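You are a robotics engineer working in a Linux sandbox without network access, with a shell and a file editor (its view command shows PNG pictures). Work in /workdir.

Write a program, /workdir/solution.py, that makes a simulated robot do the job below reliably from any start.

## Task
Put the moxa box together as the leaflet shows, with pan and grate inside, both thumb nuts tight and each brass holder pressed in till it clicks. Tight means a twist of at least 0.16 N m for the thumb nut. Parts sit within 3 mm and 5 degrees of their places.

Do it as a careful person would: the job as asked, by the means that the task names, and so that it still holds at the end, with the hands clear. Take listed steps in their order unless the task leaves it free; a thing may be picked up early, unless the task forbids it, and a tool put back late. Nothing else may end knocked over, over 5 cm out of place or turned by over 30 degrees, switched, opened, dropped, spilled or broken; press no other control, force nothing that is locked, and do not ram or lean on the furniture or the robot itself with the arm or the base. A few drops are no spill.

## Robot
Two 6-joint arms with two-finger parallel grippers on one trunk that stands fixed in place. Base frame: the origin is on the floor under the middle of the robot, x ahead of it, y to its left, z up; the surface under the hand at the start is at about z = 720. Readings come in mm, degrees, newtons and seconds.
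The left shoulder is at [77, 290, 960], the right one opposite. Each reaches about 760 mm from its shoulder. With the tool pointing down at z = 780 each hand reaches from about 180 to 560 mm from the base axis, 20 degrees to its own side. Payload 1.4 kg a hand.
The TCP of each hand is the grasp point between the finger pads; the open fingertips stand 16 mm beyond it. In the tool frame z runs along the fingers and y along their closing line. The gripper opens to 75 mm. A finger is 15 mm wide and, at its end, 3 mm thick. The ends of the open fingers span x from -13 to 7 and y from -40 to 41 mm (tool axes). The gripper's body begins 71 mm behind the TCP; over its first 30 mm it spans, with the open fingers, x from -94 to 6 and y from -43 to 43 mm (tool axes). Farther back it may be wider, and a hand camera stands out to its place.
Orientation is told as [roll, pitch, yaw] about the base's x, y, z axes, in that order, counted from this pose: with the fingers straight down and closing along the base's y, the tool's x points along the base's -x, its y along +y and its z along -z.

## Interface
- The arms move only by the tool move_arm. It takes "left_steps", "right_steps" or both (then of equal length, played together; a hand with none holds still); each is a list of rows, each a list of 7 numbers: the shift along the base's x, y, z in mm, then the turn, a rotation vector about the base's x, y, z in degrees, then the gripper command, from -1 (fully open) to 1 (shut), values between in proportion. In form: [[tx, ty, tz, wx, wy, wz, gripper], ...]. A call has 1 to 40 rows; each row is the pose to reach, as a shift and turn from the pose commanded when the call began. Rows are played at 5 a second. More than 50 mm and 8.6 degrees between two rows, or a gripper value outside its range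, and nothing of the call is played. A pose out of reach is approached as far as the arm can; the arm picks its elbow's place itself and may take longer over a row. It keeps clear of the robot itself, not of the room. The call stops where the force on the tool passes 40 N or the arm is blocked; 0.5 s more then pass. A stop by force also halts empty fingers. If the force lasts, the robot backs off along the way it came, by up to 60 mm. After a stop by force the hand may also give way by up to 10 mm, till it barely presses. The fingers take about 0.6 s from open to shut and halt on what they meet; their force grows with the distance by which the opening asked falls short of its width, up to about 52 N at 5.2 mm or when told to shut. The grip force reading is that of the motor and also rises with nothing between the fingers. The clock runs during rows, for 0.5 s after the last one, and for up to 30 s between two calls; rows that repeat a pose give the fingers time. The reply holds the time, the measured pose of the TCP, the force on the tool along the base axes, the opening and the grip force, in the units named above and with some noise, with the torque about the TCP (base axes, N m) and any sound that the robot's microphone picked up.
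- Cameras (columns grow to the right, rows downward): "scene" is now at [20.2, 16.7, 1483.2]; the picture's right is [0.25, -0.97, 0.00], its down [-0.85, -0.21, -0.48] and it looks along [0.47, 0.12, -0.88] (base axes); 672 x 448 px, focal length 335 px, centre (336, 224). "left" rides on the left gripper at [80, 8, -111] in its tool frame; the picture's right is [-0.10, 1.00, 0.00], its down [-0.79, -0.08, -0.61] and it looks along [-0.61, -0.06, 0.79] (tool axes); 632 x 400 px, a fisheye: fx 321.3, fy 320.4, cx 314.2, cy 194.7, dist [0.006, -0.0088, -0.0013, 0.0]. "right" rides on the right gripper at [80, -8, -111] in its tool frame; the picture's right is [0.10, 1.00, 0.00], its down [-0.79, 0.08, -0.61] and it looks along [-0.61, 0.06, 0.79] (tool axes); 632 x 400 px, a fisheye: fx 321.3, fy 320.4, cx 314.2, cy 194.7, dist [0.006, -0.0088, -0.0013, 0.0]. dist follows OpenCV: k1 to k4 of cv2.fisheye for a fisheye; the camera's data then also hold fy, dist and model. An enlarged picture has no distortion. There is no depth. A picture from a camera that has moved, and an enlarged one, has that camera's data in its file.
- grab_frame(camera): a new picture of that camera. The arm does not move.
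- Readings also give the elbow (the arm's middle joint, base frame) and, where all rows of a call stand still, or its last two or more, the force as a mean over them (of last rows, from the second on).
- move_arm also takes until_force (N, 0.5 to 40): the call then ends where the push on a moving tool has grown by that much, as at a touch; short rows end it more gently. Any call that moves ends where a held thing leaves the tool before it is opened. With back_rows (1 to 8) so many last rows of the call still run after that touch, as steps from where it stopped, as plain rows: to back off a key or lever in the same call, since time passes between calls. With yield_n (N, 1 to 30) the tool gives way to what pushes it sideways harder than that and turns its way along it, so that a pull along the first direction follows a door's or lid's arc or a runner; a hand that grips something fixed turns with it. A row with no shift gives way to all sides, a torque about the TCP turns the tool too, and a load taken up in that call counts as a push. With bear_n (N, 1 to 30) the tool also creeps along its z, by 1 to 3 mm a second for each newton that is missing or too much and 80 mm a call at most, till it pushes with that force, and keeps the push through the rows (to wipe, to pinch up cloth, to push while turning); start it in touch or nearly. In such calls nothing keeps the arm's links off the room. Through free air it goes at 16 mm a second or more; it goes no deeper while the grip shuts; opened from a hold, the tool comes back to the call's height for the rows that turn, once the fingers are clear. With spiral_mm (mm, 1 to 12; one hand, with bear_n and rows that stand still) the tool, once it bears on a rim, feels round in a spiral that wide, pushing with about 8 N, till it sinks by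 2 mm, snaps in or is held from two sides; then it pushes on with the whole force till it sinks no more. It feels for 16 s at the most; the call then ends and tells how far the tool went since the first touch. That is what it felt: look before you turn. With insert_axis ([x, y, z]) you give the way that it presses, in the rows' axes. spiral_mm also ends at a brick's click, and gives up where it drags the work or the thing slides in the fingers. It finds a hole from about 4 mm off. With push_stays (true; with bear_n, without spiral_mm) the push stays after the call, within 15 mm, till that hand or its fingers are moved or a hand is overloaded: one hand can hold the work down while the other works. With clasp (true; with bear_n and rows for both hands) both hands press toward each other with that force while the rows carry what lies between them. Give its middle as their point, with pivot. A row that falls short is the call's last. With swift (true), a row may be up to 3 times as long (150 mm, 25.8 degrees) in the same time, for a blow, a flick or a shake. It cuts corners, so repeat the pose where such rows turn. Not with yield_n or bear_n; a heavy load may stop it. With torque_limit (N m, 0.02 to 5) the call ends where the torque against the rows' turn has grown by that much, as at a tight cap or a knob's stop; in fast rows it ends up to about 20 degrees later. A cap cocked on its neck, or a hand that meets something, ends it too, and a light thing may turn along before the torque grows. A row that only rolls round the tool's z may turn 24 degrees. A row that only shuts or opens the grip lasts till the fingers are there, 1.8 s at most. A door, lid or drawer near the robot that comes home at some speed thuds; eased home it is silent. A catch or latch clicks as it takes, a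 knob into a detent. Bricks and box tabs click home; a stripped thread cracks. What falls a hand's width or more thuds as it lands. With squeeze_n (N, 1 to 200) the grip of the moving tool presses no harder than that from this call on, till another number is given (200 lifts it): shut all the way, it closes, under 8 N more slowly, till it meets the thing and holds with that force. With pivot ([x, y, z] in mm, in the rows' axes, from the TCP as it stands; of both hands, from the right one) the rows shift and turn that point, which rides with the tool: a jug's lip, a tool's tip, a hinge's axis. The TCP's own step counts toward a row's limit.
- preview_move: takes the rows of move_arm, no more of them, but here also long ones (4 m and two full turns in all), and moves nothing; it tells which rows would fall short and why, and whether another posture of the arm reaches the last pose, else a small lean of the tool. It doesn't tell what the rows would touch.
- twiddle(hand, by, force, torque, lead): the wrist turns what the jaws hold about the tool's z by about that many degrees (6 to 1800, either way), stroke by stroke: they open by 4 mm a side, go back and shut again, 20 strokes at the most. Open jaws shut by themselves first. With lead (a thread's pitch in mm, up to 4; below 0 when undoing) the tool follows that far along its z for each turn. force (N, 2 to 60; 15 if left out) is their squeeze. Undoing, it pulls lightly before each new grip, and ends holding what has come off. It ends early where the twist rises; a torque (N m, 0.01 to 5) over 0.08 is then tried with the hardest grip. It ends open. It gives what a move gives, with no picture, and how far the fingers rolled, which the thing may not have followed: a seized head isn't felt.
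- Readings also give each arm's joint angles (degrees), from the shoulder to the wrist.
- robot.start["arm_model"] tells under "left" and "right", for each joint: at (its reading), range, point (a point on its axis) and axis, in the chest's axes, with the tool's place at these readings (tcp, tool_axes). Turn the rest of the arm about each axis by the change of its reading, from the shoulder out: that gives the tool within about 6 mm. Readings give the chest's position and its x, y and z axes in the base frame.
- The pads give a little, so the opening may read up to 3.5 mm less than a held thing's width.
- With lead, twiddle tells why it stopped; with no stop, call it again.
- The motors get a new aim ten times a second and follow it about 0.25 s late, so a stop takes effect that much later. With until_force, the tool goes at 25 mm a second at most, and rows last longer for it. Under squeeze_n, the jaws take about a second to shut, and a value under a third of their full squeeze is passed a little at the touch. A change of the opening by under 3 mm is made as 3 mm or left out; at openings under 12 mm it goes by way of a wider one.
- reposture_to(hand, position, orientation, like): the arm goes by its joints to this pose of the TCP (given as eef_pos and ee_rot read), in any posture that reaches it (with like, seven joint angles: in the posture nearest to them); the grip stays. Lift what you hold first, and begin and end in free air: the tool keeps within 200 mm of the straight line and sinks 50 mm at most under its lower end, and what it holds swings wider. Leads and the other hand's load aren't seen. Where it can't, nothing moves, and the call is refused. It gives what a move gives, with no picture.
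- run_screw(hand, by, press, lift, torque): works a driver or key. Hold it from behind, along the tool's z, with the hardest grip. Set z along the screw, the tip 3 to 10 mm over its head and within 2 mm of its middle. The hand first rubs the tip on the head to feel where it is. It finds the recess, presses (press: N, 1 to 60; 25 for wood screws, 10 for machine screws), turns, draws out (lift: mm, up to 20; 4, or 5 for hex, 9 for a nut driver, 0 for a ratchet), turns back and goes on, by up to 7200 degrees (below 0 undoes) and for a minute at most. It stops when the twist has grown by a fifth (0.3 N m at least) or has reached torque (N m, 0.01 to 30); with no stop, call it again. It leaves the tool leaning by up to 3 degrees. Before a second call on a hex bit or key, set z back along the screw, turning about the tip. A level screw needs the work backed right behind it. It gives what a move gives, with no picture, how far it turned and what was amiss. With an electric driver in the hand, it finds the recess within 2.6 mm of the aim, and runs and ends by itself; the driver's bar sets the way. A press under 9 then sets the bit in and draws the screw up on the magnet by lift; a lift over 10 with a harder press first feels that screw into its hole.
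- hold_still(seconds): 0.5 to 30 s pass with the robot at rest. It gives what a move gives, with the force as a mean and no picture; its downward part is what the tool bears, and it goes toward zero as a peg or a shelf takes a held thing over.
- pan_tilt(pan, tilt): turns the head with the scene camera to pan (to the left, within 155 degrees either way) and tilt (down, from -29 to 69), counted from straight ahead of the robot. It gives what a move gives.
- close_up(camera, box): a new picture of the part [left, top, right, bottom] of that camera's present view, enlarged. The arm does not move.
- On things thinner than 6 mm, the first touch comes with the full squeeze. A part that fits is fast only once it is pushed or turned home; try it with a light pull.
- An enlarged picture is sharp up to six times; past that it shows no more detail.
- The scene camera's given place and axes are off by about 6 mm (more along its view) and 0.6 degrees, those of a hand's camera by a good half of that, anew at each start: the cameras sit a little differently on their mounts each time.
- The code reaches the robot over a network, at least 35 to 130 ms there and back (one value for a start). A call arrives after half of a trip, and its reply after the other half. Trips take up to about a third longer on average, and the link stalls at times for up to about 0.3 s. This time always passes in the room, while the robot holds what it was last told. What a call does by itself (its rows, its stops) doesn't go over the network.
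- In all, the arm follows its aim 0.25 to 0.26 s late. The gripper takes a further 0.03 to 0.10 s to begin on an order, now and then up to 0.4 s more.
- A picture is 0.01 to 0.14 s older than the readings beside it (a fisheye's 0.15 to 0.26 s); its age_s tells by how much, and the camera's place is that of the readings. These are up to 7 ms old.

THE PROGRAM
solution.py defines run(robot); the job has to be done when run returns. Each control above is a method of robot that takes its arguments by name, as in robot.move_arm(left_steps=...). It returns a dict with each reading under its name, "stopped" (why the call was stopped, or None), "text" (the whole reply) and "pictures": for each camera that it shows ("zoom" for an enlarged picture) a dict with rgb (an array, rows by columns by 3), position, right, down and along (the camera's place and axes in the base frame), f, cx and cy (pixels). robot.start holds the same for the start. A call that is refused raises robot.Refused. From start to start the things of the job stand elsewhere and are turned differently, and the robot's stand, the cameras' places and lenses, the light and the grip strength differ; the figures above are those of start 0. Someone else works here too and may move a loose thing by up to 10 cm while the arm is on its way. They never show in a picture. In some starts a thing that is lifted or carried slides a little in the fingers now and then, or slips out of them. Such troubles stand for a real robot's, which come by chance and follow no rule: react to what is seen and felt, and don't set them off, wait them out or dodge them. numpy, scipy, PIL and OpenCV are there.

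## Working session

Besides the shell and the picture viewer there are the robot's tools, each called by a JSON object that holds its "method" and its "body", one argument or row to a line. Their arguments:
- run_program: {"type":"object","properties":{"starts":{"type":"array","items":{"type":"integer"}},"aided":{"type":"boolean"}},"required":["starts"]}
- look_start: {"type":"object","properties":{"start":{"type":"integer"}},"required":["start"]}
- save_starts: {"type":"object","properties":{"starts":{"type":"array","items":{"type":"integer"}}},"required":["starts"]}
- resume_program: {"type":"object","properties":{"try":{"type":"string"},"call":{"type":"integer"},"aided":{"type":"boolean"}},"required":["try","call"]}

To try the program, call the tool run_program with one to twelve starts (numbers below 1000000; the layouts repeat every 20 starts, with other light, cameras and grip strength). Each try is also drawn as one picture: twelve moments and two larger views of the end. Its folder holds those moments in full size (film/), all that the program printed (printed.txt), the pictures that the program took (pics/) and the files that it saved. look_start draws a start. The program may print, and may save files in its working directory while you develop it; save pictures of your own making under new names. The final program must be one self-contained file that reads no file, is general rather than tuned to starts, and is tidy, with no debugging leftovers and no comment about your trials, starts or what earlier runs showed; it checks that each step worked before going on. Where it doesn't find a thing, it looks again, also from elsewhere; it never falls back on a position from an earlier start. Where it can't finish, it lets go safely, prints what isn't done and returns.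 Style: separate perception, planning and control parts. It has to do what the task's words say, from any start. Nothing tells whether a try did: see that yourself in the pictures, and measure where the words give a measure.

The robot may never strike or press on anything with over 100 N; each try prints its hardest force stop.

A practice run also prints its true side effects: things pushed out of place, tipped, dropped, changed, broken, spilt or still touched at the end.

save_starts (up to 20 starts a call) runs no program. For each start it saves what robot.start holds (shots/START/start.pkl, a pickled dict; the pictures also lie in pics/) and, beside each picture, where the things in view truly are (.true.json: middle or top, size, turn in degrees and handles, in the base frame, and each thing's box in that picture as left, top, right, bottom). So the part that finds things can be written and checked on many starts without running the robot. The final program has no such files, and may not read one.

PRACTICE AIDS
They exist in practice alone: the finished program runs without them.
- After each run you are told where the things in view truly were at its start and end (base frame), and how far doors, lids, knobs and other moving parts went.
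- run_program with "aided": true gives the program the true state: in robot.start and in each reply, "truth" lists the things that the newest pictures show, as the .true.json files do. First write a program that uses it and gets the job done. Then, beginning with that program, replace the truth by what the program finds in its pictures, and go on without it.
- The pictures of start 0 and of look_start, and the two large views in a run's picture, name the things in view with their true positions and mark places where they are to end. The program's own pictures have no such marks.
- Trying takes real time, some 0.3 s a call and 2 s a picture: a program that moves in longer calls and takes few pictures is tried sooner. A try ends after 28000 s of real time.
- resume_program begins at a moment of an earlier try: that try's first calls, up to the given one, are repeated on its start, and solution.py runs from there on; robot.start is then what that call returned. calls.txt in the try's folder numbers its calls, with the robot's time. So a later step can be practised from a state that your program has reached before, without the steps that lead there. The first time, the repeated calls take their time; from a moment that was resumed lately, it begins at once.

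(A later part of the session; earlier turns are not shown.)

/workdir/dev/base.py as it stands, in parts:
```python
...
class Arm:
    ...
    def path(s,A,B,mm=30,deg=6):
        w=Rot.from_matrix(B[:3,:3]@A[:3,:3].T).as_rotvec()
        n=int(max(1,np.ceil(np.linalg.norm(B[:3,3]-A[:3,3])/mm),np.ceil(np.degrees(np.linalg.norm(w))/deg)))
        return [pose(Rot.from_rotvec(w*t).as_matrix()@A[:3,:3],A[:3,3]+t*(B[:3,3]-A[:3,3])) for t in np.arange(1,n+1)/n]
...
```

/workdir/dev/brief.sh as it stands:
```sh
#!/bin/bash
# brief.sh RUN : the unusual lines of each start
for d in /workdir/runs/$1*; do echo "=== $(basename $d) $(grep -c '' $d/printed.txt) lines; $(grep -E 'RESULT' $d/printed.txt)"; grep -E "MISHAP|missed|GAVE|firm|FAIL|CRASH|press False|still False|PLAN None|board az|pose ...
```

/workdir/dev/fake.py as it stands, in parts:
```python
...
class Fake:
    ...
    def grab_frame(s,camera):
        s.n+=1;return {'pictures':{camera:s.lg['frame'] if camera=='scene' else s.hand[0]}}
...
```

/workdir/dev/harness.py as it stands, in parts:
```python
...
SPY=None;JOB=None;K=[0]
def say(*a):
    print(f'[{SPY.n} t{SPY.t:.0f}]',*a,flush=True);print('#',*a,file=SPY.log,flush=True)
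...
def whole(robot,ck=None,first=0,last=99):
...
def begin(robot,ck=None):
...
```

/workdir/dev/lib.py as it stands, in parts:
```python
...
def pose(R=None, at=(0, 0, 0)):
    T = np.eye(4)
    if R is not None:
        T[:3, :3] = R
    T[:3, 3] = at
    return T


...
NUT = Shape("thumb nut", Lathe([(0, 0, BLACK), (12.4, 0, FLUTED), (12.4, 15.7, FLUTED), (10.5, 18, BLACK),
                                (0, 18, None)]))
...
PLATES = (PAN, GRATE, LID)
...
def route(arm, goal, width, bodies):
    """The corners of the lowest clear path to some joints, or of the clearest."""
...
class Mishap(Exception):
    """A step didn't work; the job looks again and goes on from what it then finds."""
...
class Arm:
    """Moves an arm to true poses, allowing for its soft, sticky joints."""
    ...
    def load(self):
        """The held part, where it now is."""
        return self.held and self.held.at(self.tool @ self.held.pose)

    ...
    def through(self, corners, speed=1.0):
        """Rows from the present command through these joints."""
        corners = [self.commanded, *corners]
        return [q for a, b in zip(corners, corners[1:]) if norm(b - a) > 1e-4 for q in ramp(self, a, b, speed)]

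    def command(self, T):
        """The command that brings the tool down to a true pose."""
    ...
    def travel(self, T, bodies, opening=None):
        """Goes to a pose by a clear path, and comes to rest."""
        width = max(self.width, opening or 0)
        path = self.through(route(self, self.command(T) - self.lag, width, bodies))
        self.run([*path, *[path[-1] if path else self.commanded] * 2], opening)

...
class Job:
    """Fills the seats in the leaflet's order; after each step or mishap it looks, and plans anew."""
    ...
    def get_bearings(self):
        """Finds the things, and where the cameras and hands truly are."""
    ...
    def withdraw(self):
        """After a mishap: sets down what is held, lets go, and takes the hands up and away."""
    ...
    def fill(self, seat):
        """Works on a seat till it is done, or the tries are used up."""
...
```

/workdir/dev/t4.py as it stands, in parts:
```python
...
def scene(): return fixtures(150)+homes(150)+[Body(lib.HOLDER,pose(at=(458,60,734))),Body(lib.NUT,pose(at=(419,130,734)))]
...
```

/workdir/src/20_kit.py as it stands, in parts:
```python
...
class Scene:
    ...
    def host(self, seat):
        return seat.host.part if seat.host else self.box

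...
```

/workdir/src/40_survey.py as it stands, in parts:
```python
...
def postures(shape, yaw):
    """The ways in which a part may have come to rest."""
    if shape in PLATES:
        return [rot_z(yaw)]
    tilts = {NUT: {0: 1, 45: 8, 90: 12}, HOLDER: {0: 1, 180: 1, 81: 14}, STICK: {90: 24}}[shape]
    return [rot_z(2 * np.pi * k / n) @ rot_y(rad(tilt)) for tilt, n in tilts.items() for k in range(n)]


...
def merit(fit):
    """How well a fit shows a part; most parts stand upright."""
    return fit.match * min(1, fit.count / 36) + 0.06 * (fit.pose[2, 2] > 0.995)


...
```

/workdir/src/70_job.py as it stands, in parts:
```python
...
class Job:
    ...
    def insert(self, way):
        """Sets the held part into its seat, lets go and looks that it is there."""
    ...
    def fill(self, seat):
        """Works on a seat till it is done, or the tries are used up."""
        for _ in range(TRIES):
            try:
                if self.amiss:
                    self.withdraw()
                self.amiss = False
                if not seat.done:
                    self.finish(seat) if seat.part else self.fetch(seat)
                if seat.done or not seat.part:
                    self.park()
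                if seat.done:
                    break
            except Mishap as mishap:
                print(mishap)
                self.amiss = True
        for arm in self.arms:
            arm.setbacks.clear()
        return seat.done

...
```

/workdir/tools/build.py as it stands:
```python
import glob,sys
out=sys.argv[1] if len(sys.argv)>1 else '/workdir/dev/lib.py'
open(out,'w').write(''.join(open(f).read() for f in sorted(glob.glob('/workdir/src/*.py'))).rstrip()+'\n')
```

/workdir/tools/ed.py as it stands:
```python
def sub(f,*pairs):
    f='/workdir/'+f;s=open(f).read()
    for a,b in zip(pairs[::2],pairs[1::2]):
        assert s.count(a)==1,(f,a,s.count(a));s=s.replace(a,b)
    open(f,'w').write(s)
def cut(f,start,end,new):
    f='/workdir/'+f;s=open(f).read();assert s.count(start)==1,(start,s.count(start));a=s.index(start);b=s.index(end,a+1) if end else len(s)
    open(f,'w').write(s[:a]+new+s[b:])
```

View /workdir/runs/027_start28/film.png

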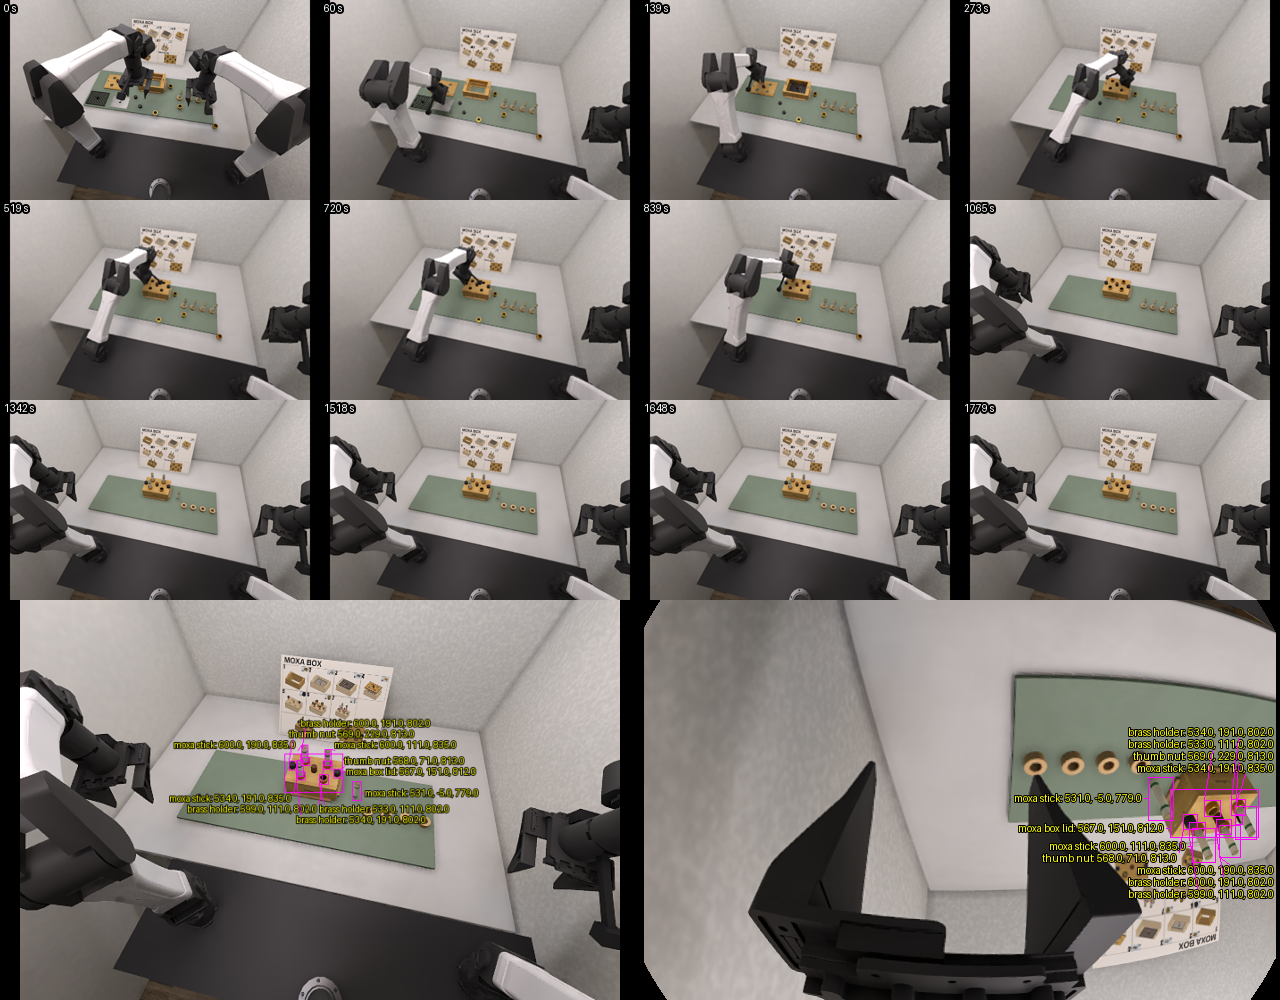

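```bash
cd /workdir; awk -F'[][ ]' '$2>=520 && $2<=600' runs/027_start28/printed.txt | cut -c1-200 | head -50; sed -n '/^53[5-9] /p;/^54[0-6] /p' runs/027_start28/calls.log | cut -c1-300
```

```text
[521 t1103] lower short -1.3 [-1.6 -0.2]
[525 t1108] pose True rest [ 0.4 -0.2 -0.6] [ 0.09  0.44 -0.11]
[526 t1108] seated moxa stick OK m0.71 n168 moved [ 0.1  0.4 -2.4] [ 0.3  0.9 -0. ] err[ 1.3 -0.5 -1.4] tilt 0.9/0 yaw -90.0/-59.0
[527 t1114] FILLED moxa stick
[527 t1114] CHECKPOINT 9
[532 t1114] survey 3 []
[532 t1114] PLAN l  stick [ 483. -118.] t0 g0.1 pick az-48 ln35 c0.0+0.3 -> seat az-15 ln35 c0.0+0.5 bend58
[534 t1122] pose True rest [-0.5  0.8  0.1] [ 0.03 -0.05  0.  ]
[535 t1122] find moxa stick OK m0.82 n206 moved [0.2 0.2 0.3] [-0.1  0.3 -0. ] err[ 0.2 -0.   0.2] tilt 0.1/0 yaw -90.0/-90.0
[536 t1125] settle [-0.3  0.2 -0.3] [0.1 0.  0.1] lag [ 0.1  0.3  0.1 -0.2 -0.2 -0.1]
[540 t1136] MISHAP the left arm was stopped: stopped in row 12 (left hand): the held thing left the tool; the commanded pose is now the measured one
[554 t1149] survey 2 []
[554 t1149] PLAN l  stick [ 482. -181.] t0 g0.2 pick az-57 ln45 c0.0+0.3 -> seat az30 ln45 c0.2+0.5 bend60
[556 t1158] pose True rest [-0.3  1.3  0. ] [0.03 0.   0.02]
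[557 t1158] find moxa stick OK m0.79 n177 moved [-0.   0.5  0.6] [ 0.1  0.4 -0. ] err[-0.   0.2  0.6] tilt 0.0/0 yaw -90.0/-90.0
[558 t1162] settle [0.2 0.3 0.2] [0.  0.2 0.1] lag [ 0.1  0.3  0.1 -0.2 -0.2 -0.1]
[563 t1175] pose True rest [ 0.6 -0.7  0. ] [ 0.07  0.37 -0.14]
[563 t1175] held moxa stick OK m0.66 n80 moved [ 0.1 -0.3  2. ] [ 1.  -1.3  0.7] err[ 1.8 -0.1  1. ] tilt 1.1/1 yaw -3.5/-5.0
[564 t1175] held moxa stick OK m0.69 n145 moved [-0.3  0.   0.2] [ 0.1 -0.2 -0. ] err[ 1.5 -0.1  1.2] tilt 1.3/1 yaw -3.5/-5.0
[567 t1186] settle [ 0.3 -0.3 -1.1] [ 0.1  0.1 -0.1] lag [ 0.1  0.2  0.1 -0.1 -0.1 -0.1]
[570 t1191] lower short -0.9 [-1.3 -0.3]
[574 t1196] pose True rest [ 0.4 -0.4 -0.1] [0.09 0.28 0.  ]
[575 t1196] seated moxa stick OK m0.75 n170 moved [ 0.3 -0.3 -1. ] [-0.3  0.8  0. ] err[ 1.5 -0.2  0.1] tilt 0.8/0 yaw -90.0/-4.0
[576 t1202] FILLED moxa stick
[576 t1202] CHECKPOINT 10
[585 t1202] survey 1 []
[585 t1202] PLAN l  stick [ 482. -244.] t0 g0.4 pick az-47 ln55 c0.0+0.3 -> seat az-15 ln55 c0.0+0.5 bend107
[587 t1212] pose False rest [ 0.1 -0.1 -0. ] [0.02 0.06 0.  ]
[588 t1212] find moxa stick OK m0.73 n164 moved [ 1.1 -0.4  0.4] [-0.1  0.3 -0. ] err[ 1.1 -0.7  0.3] tilt 0.3/0 yaw -90.0/-90.0
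[589 t1215] settle [ 0.5 -0.2 -0.4] [-0.  0.  0.] lag [ 0.1  0.3  0.1 -0.2 -0.2 -0.1]
[594 t1229] pose True rest [-0.1 -0.9 -0.2] [ 0.04  0.02 -0.13]
[594 t1229] held moxa stick OK m0.75 n62 moved [ 0.6 -0.3 -1.8] [-0.2 -0.2 -0.1] err[ 1.5 -0.7  1. ] tilt 0.7/1 yaw -58.4/-60.0
[594 t1229] held moxa stick OK m0.75 n62 moved [ 0. -0. -0.] [ 0. -0. -0.] err[ 1.5 -0.7  1. ] tilt 0.7/1 yaw -58.4/-60.0
[597 t1239] settle [-1.1  0.7 -0.1] [ 0.1 -0.  -0.1] lag [ 0.1  0.2  0.3 -0.5 -0.1 -0.2]
[600 t1244] lower short -1.6 [-1.5  0.3]
535 close_up {'camera': 'left', 'box': [204, 0, 415, 210]}
536 t1125.2 left 13 {} [473.0, -118.8, 849.6] [-1.3, -36.2, -46.1] F [1.6, -1.3, -0.4] M [0.01, -0.04, 0.01] w 30.0 0.1 
537 t1127.7 left 9 {} [472.5, -119.1, 818.4] [-1.3, -36.0, -46.2] F [-0.6, 0.7, 0.3] M [0.0, 0.02, -0.01] w 30.0 0.2 
538 t1130.3 left 6 {'squeeze_n': 12} [472.7, -118.9, 816.0] [-1.5, -36.1, -45.7] F [-0.2, -0.1, 0.1] M [-0.02, -0.02, 0.03] w 17.1 10.9 
539 t1133.0 left 10 {} [472.5, -117.9, 855.0] [-1.4, -35.6, -45.8] F [0.5, -1.7, -0.3] M [0.02, 0.0, -0.01] w 17.1 11.5 
540 t1136.5 left 20 {} [574.5, 105.9, 1001.5] [-0.9, -35.2, -22.4] F [2.5, -1.1, 0.7] M [-0.03, 0.05, -0.03] w 0.1 0.0 stopped in row 12 (left hand): the held thing left the tool; the commanded pose is now the measured one heard: thud stopped in row 12 (left hand): the held thing left the tool; the 
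541 t1138.1 left 5 {} [574.7, 106.3, 1001.0] [-0.9, -35.1, -22.3] F [0.1, -0.6, -0.2] M [-0.01, 0.02, 0.05] w 0.1 0.1 
542 t1139.1 left 2 {} [574.9, 106.6, 1001.0] [-0.9, -35.1, -22.3] F [0.6, -0.3, 0.3] M [0.0, -0.03, 0.02] w 0.1 0.0 
543 t1140.5 left 3 {} [574.8, 106.4, 1000.9] [-0.9, -35.1, -22.2] F [-0.3, -0.3, 0.2] M [0.0, 0.0, 0.02] w 8.2 0.0 
544 t1143.4 left 11 {} [546.2, 116.5, 1056.7] [-0.9, -35.4, -22.3] F [2.7, -1.1, 2.1] M [-0.01, 0.04, -0.02] w 8.2 0.1 
545 t1148.1 left 20 {} [223.1, 479.1, 1031.3] [0.8, -10.4, 21.0] F [1.3, -0.6, 0.4] M [0.01, 0.0, 0.01] w 8.2 0.0 
546 reposture_to {'hand': 'left', 'position': [222.2523087619631, 479.35805677900805, 1030.9417711085496], 'orientation': [0.5780820337657011, -10.105082325320366, 21.002529495536848], 'like': [-45.9, -5.7, 0.0, 97.4, 78.5, 86.4, -24.5]}
```

```bash
cd /workdir; sh(){ awk -F'[][ ]' -v a=$2 -v b=$3 '$2>=a && $2<=b' runs/027_start$1/printed.txt | cut -c1-170; awk -v a=$4 -v b=$5 '$1>=a && $1<=b && $1!="#"' runs/027_start$1/calls.log | cut -c1-210; }; sh 29 405 470 417 436; echo; sh 35 132 160 141 148
```

```text
[405 t913] settle [ 0.2  0.  -1.2] [ 0.2 -0.   0.3] lag [ 0.1  0.4 -0.4  0.  -0.2 -0.2]
[411 t924] pose True rest [ 0.6 -2.2 -0.4] [ 0.18  0.   -0.53]
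[411 t924] held brass holder OK m0.57 n72 moved [ 4.7 -2.1 -4.4] [ 1.5  7.9 -0.4] err[ 7.8 -3.7 -2.2] tilt 7.3/1 yaw -47.1/-41.0
[412 t924] held brass holder OK m0.58 n181 moved [-3.2  1.2  1.3] [-0.1 -3.5  0.1] err[ 4.7 -2.4 -0.7] tilt 3.9/1 yaw -47.2/-41.0
[414 t932] settle [-0.4 -0.4 -1. ] [0.  0.1 0.2] lag [ 0.   0.4  0.2 -0.1  0.1 -0.1]
[417 t936] lower short 0.5 [-2.2  1.3]
[422 t952] press False 27.7
[426 t957] pose True rest [ 0.9 -1.2 -0.6] [ 0.18  0.09 -0.38]
[427 t957] seated brass holder OK m0.68 n101 moved [-1.   0.3  0.7] [ 0.  -0.2  0. ] err[ 1.2 -1.6  0.7] tilt 0.2/0 yaw -90.1/-37.0
[429 t962] pose True rest [ 0.8 -1.7  0.3] [-0.02  0.01 -0.33]
[432 t972] settle [ 5.7 -1.6  1.3] [-0.2 -1.4 -0.2] lag [ 0.2 -2.3  2.1 -3.   0.5 -0.3]
[433 t974] MISHAP the left fingers met something on their way down
[440 t992] pose True rest [ 0.4 -0.4  0.2] [0.05 0.35 0.22]
[441 t992] pose True rest [ 0.5 -0.4  0.2] [0.05 0.36 0.22]
[442 t992] seated brass holder OK m0.81 n107 moved [-0.7  0.3  0.9] [ 0.1  0.2 -0. ] err[ 1.4 -1.6  0.9] tilt 0.2/0 yaw -90.1/-37.0
[444 t994] pose True rest [ 0.7 -0.6  0.2] [0.09 0.36 0.18]
[447 t1004] settle [ 0.   0.3 -0.1] [ 0.1 -0.1  0. ] lag [ 0.2  0.4 -0.1  0.2 -0.1 -0. ]
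[450 t1011] press True 29.3
[454 t1016] pose True rest [ 0.  -0.2  0.2] [-0.02  0.35  0.21]
[455 t1016] seated brass holder OK m0.76 n110 moved [-1.1 -0.6  1.3] [ 0.1  0.2 -0. ] err[ 1.  -2.6  1.3] tilt 0.2/0 yaw -90.1/-37.0
[456 t1022] FILLED brass holder
[456 t1022] CHECKPOINT 8
[461 t1022] survey 4 []
[461 t1022] PLAN l  stick [476. -51.] t0 g0.1 pick az-45 ln30 c0.0+0.3 -> seat az-15 ln30 c0.0+0.5 bend41
[463 t1030] pose True rest [ 0.  -0.1  0.6] [ 0.09 -0.04 -0.07]
[464 t1030] find moxa stick OK m0.79 n196 moved [ 0.4 -0.1  0.2] [-0.1  0.  -0. ] err[ 0.3 -0.2  0.2] tilt 0.2/0 yaw -90.0/-90.0
[465 t1033] settle [0.7 0.5 0.4] [-0.   0.1 -0. ] lag [ 0.1  0.3  0.1 -0.2 -0.2 -0.1]
[470 t1044] pose True rest [-0.  -0.8  0.3] [ 0.1  -0.23 -0.32]
[470 t1044] held moxa stick OK m0.75 n81 moved [ 1.  -0.2  2.4] [ 0.2 -0.9  0. ] err[ 1.2 -1.6  0.3] tilt 0.6/0 yaw -60.5/-60.0
417 t936.0 left 1 {} [523.0, 113.7, 826.7] [-0.1, -56.6, -16.3] F [-1.4, 1.0, 2.9] M [0.04, 0.12, 0.02] w 28.1 53.8 
418 t940.2 left 18 {} [523.4, 113.7, 826.5] [-0.5, -56.4, -16.0] F [-0.6, -0.2, 0.5] M [0.04, 0.1, 0.01] w 28.1 54.4 
419 t945.0 left 21 {} [523.2, 114.4, 826.8] [-0.5, -56.9, -15.9] F [-0.5, 0.1, 1.7] M [0.05, 0.08, 0.01] w 28.1 53.8 
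420 t948.4 left 23 {} [523.0, 111.7, 824.1] [-1.1, -57.8, -15.4] F [-6.1, 2.7, 11.6] M [-0.12, -0.35, 0.03] w 28.1 55.1 stopped in row 14 (left hand): the arm was blocked; the commanded pose is now the measured
421 t950.1 left 5 {} [522.7, 111.7, 827.3] [-0.8, -55.9, -15.8] F [2.6, -1.1, -1.0] M [0.02, -0.07, -0.04] w 27.7 54.0  stops so far: 1
422 t951.7 left 5 {} [523.7, 112.3, 824.6] [-0.4, -55.6, -16.2] F [-2.0, 1.0, 3.5] M [0.02, -0.03, 0.02] w 27.7 53.8  stops so far: 1
423 t952.7 left 2 {} [524.3, 111.7, 825.0] [-0.1, -54.6, -16.6] F [-2.4, 0.6, 5.1] M [0.02, -0.08, 0.03] w 27.7 54.1  stops so far: 1
424 t954.1 left 3 {} [523.2, 112.0, 823.5] [-0.2, -53.9, -16.7] F [-0.6, -0.2, 2.9] M [0.09, -0.01, -0.03] w 38.8 0.1  stops so far: 1
425 t956.8 left 10 {} [510.4, 117.0, 845.5] [0.6, -48.6, -17.6] F [0.0, 0.3, -0.2] M [-0.01, -0.03, 0.04] w 38.8 0.1  stops so far: 1
426 grab_frame {'camera': 'left'}
427 close_up {'camera': 'left', 'box': [204, 12, 415, 223]}
428 t962.1 left 10 {} [518.6, 113.5, 858.4] [-0.6, -21.8, -17.5] F [-0.3, -0.3, -0.2] M [0.01, -0.01, 0.01] w 42.9 0.1  stops so far: 1
429 grab_frame {'camera': 'left'}
430 t965.6 left 13 {} [518.0, 113.9, 825.4] [-0.6, -21.4, -17.3] F [2.0, -0.1, 0.1] M [0.01, 0.04, 0.03] w 42.9 0.1  stops so far: 1
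431 t969.0 left 14 {} [525.4, 112.8, 842.6] [-0.5, -24.9, -17.2] F [-0.4, -0.3, 0.3] M [0.01, -0.04, 0.02] w 42.9 0.0  stops so far: 1
432 t972.2 left 13 {} [523.5, 113.5, 841.0] [-0.8, -24.7, -16.4] F [0.2, 0.1, 0.0] M [-0.01, 0.01, 0.0] w 42.9 0.0  stops so far: 1
433 t973.8 left 5 {} [524.0, 114.7, 826.7] [-0.8, -24.7, -16.3] F [-0.2, 0.2, -0.4] M [0.0, 0.0, -0.01] w 42.9 0.2  stops so far: 1
434 t974.8 left 2 {} [521.7, 114.9, 823.3] [-0.9, -22.5, -16.8] F [2.2, -0.9, 1.9] M [0.06, 0.0, 0.05] w 42.9 0.2  stops so far: 1
435 t976.0 left 3 {} [521.7, 114.9, 823.0] [-0.9, -22.5, -16.8] F [0.6, 0.9, 1.4] M [0.04, -0.04, 0.01] w 42.9 0.1  stops so far: 1
436 t978.8 left 11 {} [509.4, 118.9, 857.8] [-0.4, -17.3, -17.0] F [-0.3, 0.9, -1.2] M [0.02, 0.0, -0.01] w 42.9 0.2  stops so far: 1

[132 t190] held thumb nut OK m0.85 n68 moved [-1.8  0.7  1.3] [ 0.4  0.9 -0.2] err[ 0.5 -0.3  0.4] tilt 0.2/0 yaw -138.6/8.0
[134 t197] settle [-0.1  0.2  0.4] [-0.3 -0.   0.1] lag [ 0.2  0.6 -0.5  0.2 -0.2 -0. ]
[136 t199] lower short 0.2 [-1.3  0.5]
[140 t204] pose True rest [-0.1  0.  -0.4] [ 0.03 -0.06 -0.1 ]
[141 t204] seated thumb nut OK m0.82 n82 moved [ 0.3 -0.2  0.4] [-0.2 -0.3  0. ] err[ 0.3 -0.2  0.4] tilt 0.3/0 yaw -90.0/8.0
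[141 t204] TURN l mb nut [568.  63.] t0 g0.2 pick az45 ln45 c2.2+0.8 -> seat az-90 ln45 c0.5+0.5 bend33 135
[143 t210] pose True rest [-0.3  1.2 -0.3] [ 0.21  0.14 -0.02]
[144 t213] settle [ 0.5 -0.6  1.6] [-0.1  0.1  0.1] lag [ 0.1 -0.3  0.1 -0.2 -0.2 -0.1]
[145 t215] MISHAP the left fingers met something on their way down
[149 t225] TURN l mb nut [568.  63.] t0 g0.2 pick az38 ln40 c2.1+0.5 -> seat az-90 ln40 c1.1+0.5 bend27 127
[151 t231] pose True rest [-0.   0.1 -0.2] [ 0.23  0.04 -0.09]
[152 t231] pose True rest [ 0.   0.1 -0.2] [ 0.22  0.03 -0.09]
[153 t231] seated thumb nut OK m0.84 n86 moved [ 0.7  0.2 -0.1] [ 0.  -0.3 -0. ] err[ 0.7  0.2 -0.1] tilt 0.3/0 yaw -90.0/8.0
[155 t233] pose True rest [ 0.1 -0.3 -0.2] [ 0.24  0.04 -0.07]
[157 t240] settle [ 0.3 -0.3 -1. ] [ 0.3 -0.  -0.2] lag [ 0.2  0.2  0.  -0.2 -0.3 -0. ]
141 close_up {'camera': 'left', 'box': [204, 2, 414, 212]}
142 t209.7 left 16 {} [558.7, 63.1, 872.8] [-0.4, -43.0, 43.4] F [-1.1, 1.5, -0.2] M [-0.03, 0.03, -0.01] w 36.2 0.1 
143 grab_frame {'camera': 'left'}
144 t213.0 left 13 {} [560.1, 61.6, 846.8] [-0.6, -43.4, 43.2] F [0.9, -1.3, 0.6] M [0.01, 0.0, -0.04] w 36.2 0.1 
145 t215.1 left 7 {} [562.0, 59.9, 831.5] [-1.5, -43.5, 44.0] F [2.1, -1.8, -0.3] M [0.0, -0.02, 0.02] w 36.2 0.1 
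146 t216.1 left 2 {} [561.8, 59.9, 831.8] [-1.5, -43.5, 44.0] F [-0.9, -0.2, 0.6] M [0.02, 0.0, -0.03] w 36.2 0.1 
147 t217.2 left 3 {} [561.6, 59.4, 831.7] [-1.5, -43.5, 43.9] F [-0.9, 0.0, -0.3] M [0.01, 0.0, 0.0] w 36.2 0.1 
148 t220.0 left 11 {} [561.6, 59.3, 890.2] [-2.2, -43.6, 44.3] F [0.1, -0.7, -0.1] M [0.01, -0.02, -0.01] w 36.2 0.1 
```

```bash
cd /workdir; cat > /tmp/e2.py <<'E'
import sys; sys.path.insert(0,'/workdir/tools')
from ed import *
sub('src/40_survey.py',"STICK: {90: 24}}[shape]","STICK: {0: 1, 180: 1, 90: 24}}[shape]",
"(fit.pose[2, 2] > 0.995)","(fit.pose[2, 2] > 0.995)")
sub('src/70_job.py',"if seat.done or not seat.part:\n","if seat.done or not seat.part or any(arm.adrift for arm in self.arms):\n")
E
python3 /tmp/e2.py; python3 tools/build.py; ls runs/027_start28/*.pkl; cat solution.py
```

```text
runs/027_start28/ck_124_2.pkl
runs/027_start28/ck_1388_12.pkl
runs/027_start28/ck_228_3.pkl
runs/027_start28/ck_319_4.pkl
runs/027_start28/ck_352_5.pkl
runs/027_start28/ck_397_6.pkl
runs/027_start28/ck_42_b.pkl
runs/027_start28/ck_452_7.pkl
runs/027_start28/ck_500_8.pkl
runs/027_start28/ck_527_9.pkl
runs/027_start28/ck_576_10.pkl
runs/027_start28/ck_606_11.pkl
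runs/027_start28/ck_69_0.pkl
runs/027_start28/ck_97_1.pkl
import sys; sys.path.insert(0,'/workdir/dev')
import harness as H
def run(robot): H.whole(robot)
```

```bash
cd /workdir; cat > solution.py <<'E'
import sys; sys.path.insert(0,'/workdir/dev')
import harness as H
def run(robot): H.whole(robot,'027_start28/ck_606_11.pkl')
E
```

```text
(no output)
```

{"method": "resume_program", "body": {
  "try": "027_start28",
  "call": 606,
  "aided": true
}}

```text
start 28: the program ran to its end; ended at 1307 s after 35 calls; force stops 0; side effects: none; picture: runs/028_start28/film.png
truly, at the start (base frame, mm): ash pan middle [388.0, 340.0, 743.0], turned -90.0 degrees; ember grate middle [393.0, 500.0, 743.0], turned -90.0 degrees; moxa box lid middle [543.0, 400.0, 752.0], turned -90.0 degrees; moxa stick middle [478.0, -55.0, 779.0], turned -90.0 degrees; moxa stick middle [478.0, -118.0, 779.0], turned -90.0 degrees; moxa stick middle [478.0, -181.0, 779.0], turned -90.0 degrees; moxa stick middle [478.0, -244.0, 779.0], turned -90.0 degrees; thumb nut middle [438.0, 244.0, 743.0], turned -176.0 degrees; thumb nut middle [374.0, 197.0, 743.0], turned -126.0 degrees; brass holder middle [334.0, 88.0, 750.0], turned -87.0 degrees; brass holder middle [553.0, 17.0, 750.0], turned 160.0 degrees; brass holder middle [403.0, -61.0, 750.0], turned 145.0 degrees; brass holder middle [311.0, -284.0, 736.0], turned -48.0 degrees; moxa box work board middle [488.0, 150.0, 736.0], turned -90.0 degrees; moxa box middle [568.0, 150.0, 775.0], turned -90.0 degrees
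truly, at the end (base frame, mm): moxa box lid middle [567.0, 151.0, 812.0], turned -90.0 degrees; moxa stick middle [600.0, 111.0, 835.0], turned -59.0 degrees; moxa stick middle [534.0, 111.0, 835.0], turned -96.0 degrees; moxa stick middle [600.0, 190.0, 835.0], turned -4.0 degrees; moxa stick middle [534.0, 191.0, 835.0], turned -59.0 degrees; thumb nut middle [569.0, 229.0, 813.0], turned 163.0 degrees; thumb nut middle [568.0, 71.0, 813.0], turned -157.0 degrees; brass holder middle [533.0, 111.0, 802.0], turned -79.0 degrees; brass holder middle [600.0, 191.0, 802.0], turned 123.0 degrees; brass holder middle [599.0, 111.0, 802.0], turned -172.0 degrees; brass holder middle [534.0, 191.0, 802.0], turned 66.0 degrees
7/-94.0
[620 t1268] settle [ 0.5  0.4 -1. ] [-0.1  0.1  0. ] lag [ 0.1  0.3  0.1 -0.2 -0.2 -0.1]
[626 t1280] pose True rest [-0.2 -0.3 -0.3] [ 0.   -0.13 -0.07]
[626 t1280] held moxa stick OK m0.78 n73 moved [ 0.6 -0.5  7.3] [ 0.2 -0.5 -0.3] err[-0.1 -0.8  0.2] tilt 0.7/1 yaw -90.5/-95.0
[627 t1280] held moxa stick OK m0.79 n161 moved [ 0.3 -0.1 -0.1] [ 0. -0.  0.] err[ 0.2 -0.9  0.1] tilt 0.7/1 yaw -90.5/-95.0
[630 t1291] settle [0.2 0.5 0.5] [-0.2  0.   0. ] lag [ 0.1  0.3  0.2 -0.2 -0.3 -0. ]
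[633 t1296] lower short -2.1 [-0.3  0.2]
[637 t1302] pose True rest [-0.1 -0.2 -0. ] [ 0.01 -0.15 -0.14]
[638 t1302] seated moxa stick OK m0.85 n158 moved [-0.7 -0.  -1.5] [0.2 0.1 0. ] err[ 0.5 -1.  -0.5] tilt 0.2/0 yaw -90.0/-96.0
[639 t1307] FILLED moxa stick
[639 t1307] CHECKPOINT 12
[641 t1307] still True moxa stick [607. 110. 836.] 0.9
[641 t1307] still True moxa stick [607. 190. 836.] 0.93
[641 t1307] still True moxa stick [541. 190. 836.] 0.91
[641 t1307] still True moxa stick [541. 110. 836.] 0.89
[641 t1307] LAST LOOK True
[641 t1307] RESULT [1, 1, 1, 1, 1, 1, 1, 1, 1, 1, 1, 1, 1]
```

```bash
cd /workdir; for d in runs/02[567]*; do grep -E "^[0-9]+ t.*left the tool" $d/calls.log | while read l; do n=${l%% *}; p=$(awk -v n=$n '$1==n-1' $d/calls.log | cut -c1-70); pl=$(awk -F'[][ ]' -v n=$n '$2<=n && /PLAN/' $d/printed.txt | tail -1 | cut -c1-50); echo "$(basename $d) | $pl | prev $p | $(echo $l | sed -E 's/ F \[.*(stopped in row [0-9]+).*/ \1/' | cut -c1-100) $(echo $l | grep -o 'heard: [a-z]*')"; done; done; awk -F'[][ ]' '$2>=232 && $2<=265' runs/027_start34/printed.txt | cut -c1-170;  awk '$1>=238 && $1<=247' runs/027_start34/calls.log | cut -c1-200
```

```text
026_start132 | [141 t174] PLAN l mb nut [341. 114.] t1 g0.7 pick  | prev 147 t192.7 left 3 {'squeeze_n': 200} [337.8, 102.5, 765.5] [-2.3, -27. | 148 t195.0 left 10 {} [337.4, 103.4, 808.3] [-2.3, -26.6, -35.1] stopped in row 10 
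026_start132 | [375 t793] PLAN l holder [ 289. -126.] t0 g0.3 pic | prev 381 t812.2 left 3 {'squeeze_n': 200} [281.6, -139.3, 769.5] [-3.0, -32 | 382 t814.6 left 10 {} [281.8, -137.3, 811.5] [-3.2, -32.7, -59.2] stopped in row 10 
026_start132 | [466 t938] PLAN l holder [270. -94.] t82 g0.7 pick | prev 473 t969.0 left 3 {'squeeze_n': 200} [258.8, -96.8, 757.0] [-3.8, -49. | 474 t971.8 left 10 {} [257.7, -93.1, 795.4] [-3.9, -48.6, -67.0] stopped in row 10 
026_start33 | [426 t928] PLAN r holder [ 352. -322.] t81 g0.5 pi | prev 434 t945.8 right 3 {'squeeze_n': 200} [350.1, -330.4, 748.5] [3.5, 16. | 435 t948.3 right 10 {} [350.9, -329.8, 790.0] [3.2, 16.9, -91.7] stopped in row 10 
026_start66 | [129 t163] PLAN r mb nut [358. 237.] t1 g0.7 pick  | prev 136 t183.3 right 10 {} [348.2, 235.4, 807.2] [-4.9, -51.7, 60.7] F [0. | 137 t184.5 right 14 {} [349.5, 235.0, 852.5] [-4.9, -52.1, 60.7] stopped in row 3 
027_start24 | [376 t829] PLAN r holder [ 345. -379.] t0 g0.3 pic | prev 385 t852.7 right 3 {'squeeze_n': 200} [346.5, -368.2, 767.7] [0.5, -49 | 386 t855.0 right 10 {} [346.3, -366.8, 808.4] [0.5, -49.3, -75.0] stopped in row 9 
027_start28 | [405 t878] PLAN l holder [ 314. -283.] t0 g0.3 pic | prev 412 t900.3 left 10 {} [305.4, -279.3, 799.1] [-2.1, -50.6, -90.4] F [0 | 413 t904.2 left 21 {} [346.8, -248.0, 884.7] [-2.0, -49.9, -84.0] stopped in row 5 
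027_start28 | [532 t1114] PLAN l  stick [ 483. -118.] t0 g0.1 pi | prev 539 t1133.0 left 10 {} [472.5, -117.9, 855.0] [-1.4, -35.6, -45.8] F [ | 540 t1136.5 left 20 {} [574.5, 105.9, 1001.5] [-0.9, -35.2, -22.4] stopped in row 12 heard: thud
[237 t461] survey 9 []
[237 t461] PLAN l mb nut [419. 219.] t1 g0.7 pick az-7 ln26 c0.0+0.3 -> seat az0 ln25 c0.0+0.4 bend68
[239 t467] pose True rest [-0.2  0.4  0.1] [-0.08 -0.19  0.16]
[240 t467] find thumb nut OK m0.82 n82 moved [ 0.3 -0.1 -0.3] [ 0.1 -0.   0. ] err[ 0.4 -0.5 -0.9] tilt 0.4/0 yaw -90.4/-100.0
[242 t474] settle [ 0.8 -0.3 -0.3] [ 0.1 -0.1 -0.1] lag [ 0.2  0.2  0.3 -0.3 -0.1 -0.1]
[244 t477] MISHAP the thumb nut isn't in the fingers as it should be
[256 t486] survey 9 []
[256 t486] PLAN l mb nut [396. 299.] t1 g0.7 pick az-0 ln26 c0.0+0.3 -> seat az0 ln25 c0.0+0.4 bend68
[258 t492] pose True rest [-0.3  0.1  0.2] [-0.07 -0.19  0.26]
[259 t492] find thumb nut OK m0.81 n85 moved [ 0.2 -0.  -0.2] [-0.1 -0.1 -0. ] err[ 0.2 -0.7 -0.4] tilt 0.8/0 yaw -90.4/-111.0
[260 t496] settle [-0.1  0.2  0.9] [ 0.1  0.  -0. ] lag [ 0.1  0.3  0.1 -0.2 -0.2 -0.1]
[265 t505] pose True rest [0.8 0.3 0.5] [-0.05  0.28  0.21]
[265 t505] held thumb nut OK m0.92 n31 moved [ 1.6 -0.3 -0.6] [-0.4  0.9 -0.4] err[ 3.1 -0.6 -0.5] tilt 1.1/1 yaw -90.3/-109.0
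238 t467.1 left 16 {} [421.4, 222.6, 802.6] [4.6, -25.4, -11.4] F [-0.7, 0.7, -0.3] M [0.02, 0.01, -0.05] w 36.5 0.1 
239 grab_frame {'camera': 'left'}
240 close_up {'camera': 'left', 'box': [204, 0, 415, 210]}
241 t470.9 left 13 {} [424.3, 219.0, 770.6] [4.4, -23.9, -11.5] F [-0.7, 0.8, -0.1] M [0.03, 0.0, -0.01] w 36.5 0.1 
242 t474.0 left 13 {} [422.6, 220.4, 771.1] [4.3, -23.8, -11.2] F [-0.6, -0.4, 0.4] M [0.04, -0.02, 0.0] w 36.5 0.1 
243 t475.6 left 5 {} [422.6, 220.8, 758.3] [4.3, -23.9, -11.1] F [-0.2, -0.6, -0.1] M [0.01, 0.02, 0.0] w 36.5 0.1 
244 t477.0 left 3 {'squeeze_n': 200} [422.3, 220.7, 757.7] [4.3, -24.1, -11.1] F [0.4, -0.2, 0.2] M [0.0, 0.03, 0.02] w 0.0 37.0 
245 t477.9 left 2 {} [421.6, 220.2, 757.5] [4.3, -23.9, -11.2] F [0.0, 0.4, 0.4] M [0.03, 0.0, -0.02] w 0.0 37.1 
246 t479.1 left 3 {} [421.6, 220.2, 757.5] [4.3, -23.9, -11.2] F [0.3, -0.9, -0.9] M [0.01, 0.0, 0.0] w 8.0 0.1 
247 t481.9 left 11 {} [420.4, 221.2, 810.6] [4.4, -23.5, -11.1] F [0.0, 0.2, -0.5] M [0.02, -0.02, -0.01] w 8.0 0.0 
```

```bash
cd /workdir; cat >> dev/harness.py <<'E'
def stress(robot,which,ck=None,seed=None,lo=0.,hi=1.):
    """drops each part once on purpose, on its way to the seat; nuts are not tightened"""
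    job,_=begin(robot,ck)
    rng=np.random.default_rng(seed if seed is not None else int(abs(robot.start['left_eef_pos'][0])*1000+abs(robot.start['right_eef_pos'][2])*10))
    todo={'n':0};travel=lib.Arm.travel
    def drop_travel(arm,T,bodies,opening=None):
        if not(arm.held and todo['n'] and job.errand and job.errand.seat): return travel(arm,T,bodies,opening)
        todo['n']-=1
        path=arm.through(route(arm,arm.command(T)-arm.lag,arm.width,bodies));f=rng.uniform(lo,hi);k=max(1,int(len(path)*f))
        arm.run(path[:k]);p=arm.load.middle;arm.run([path[k-1]]*3,arm.width+8);arm.run([path[k-1]]*5,0)
        say('DROPPED',arm.held.shape.name,round(f,2),p.round(),arm.reply.get('heard'));raise Mishap('forced drop')
    lib.Arm.travel=drop_travel
    fin=lib.Job.finish
    def finish(j,seat):
        if seat.shape is NUT: seat.fast=False;seat.__class__=type('S',(lib.Seat,),{'done':property(lambda s:bool(s.part))})
        else: fin(j,seat)
    lib.Job.finish=finish
    globals()['save']=lambda *a:None
    try:
        if not ck: job.get_bearings()
        out=[]
        for i,s in enumerate(job.scene.seats):
            if i not in which and not (i==2 and max(which)>2): continue
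            todo['n']=int(i in which);ok=job.fill(s) if not s.host or s.host.part else None;out.append((i,ok))
            if not ok:
                job.withdraw();job.amiss=False;job.robot.grab_frame(camera='scene');say('TRUTH',[(t['name'][-6:],t['centre'],t['tilt']) for t in SPY.truth if t['name'].split()[-1]==s.shape.name.split()[-1]])
                if s.shape in PLATES: break
        job.withdraw();say('RESULT',[i for i,ok in out if not ok])
    except Exception: say('CRASH',traceback.format_exc())
    print(' '*1400)
E
cat > solution.py <<'E'
import sys; sys.path.insert(0,'/workdir/dev')
import harness as H
H.lib.TRIES=6
def run(robot): H.stress(robot,range(3,13))
E
sed -i 's/MISHAP|missed/MISHAP|DROPPED|TRUTH|missed/' dev/brief.sh
```

```text
(no output)
```

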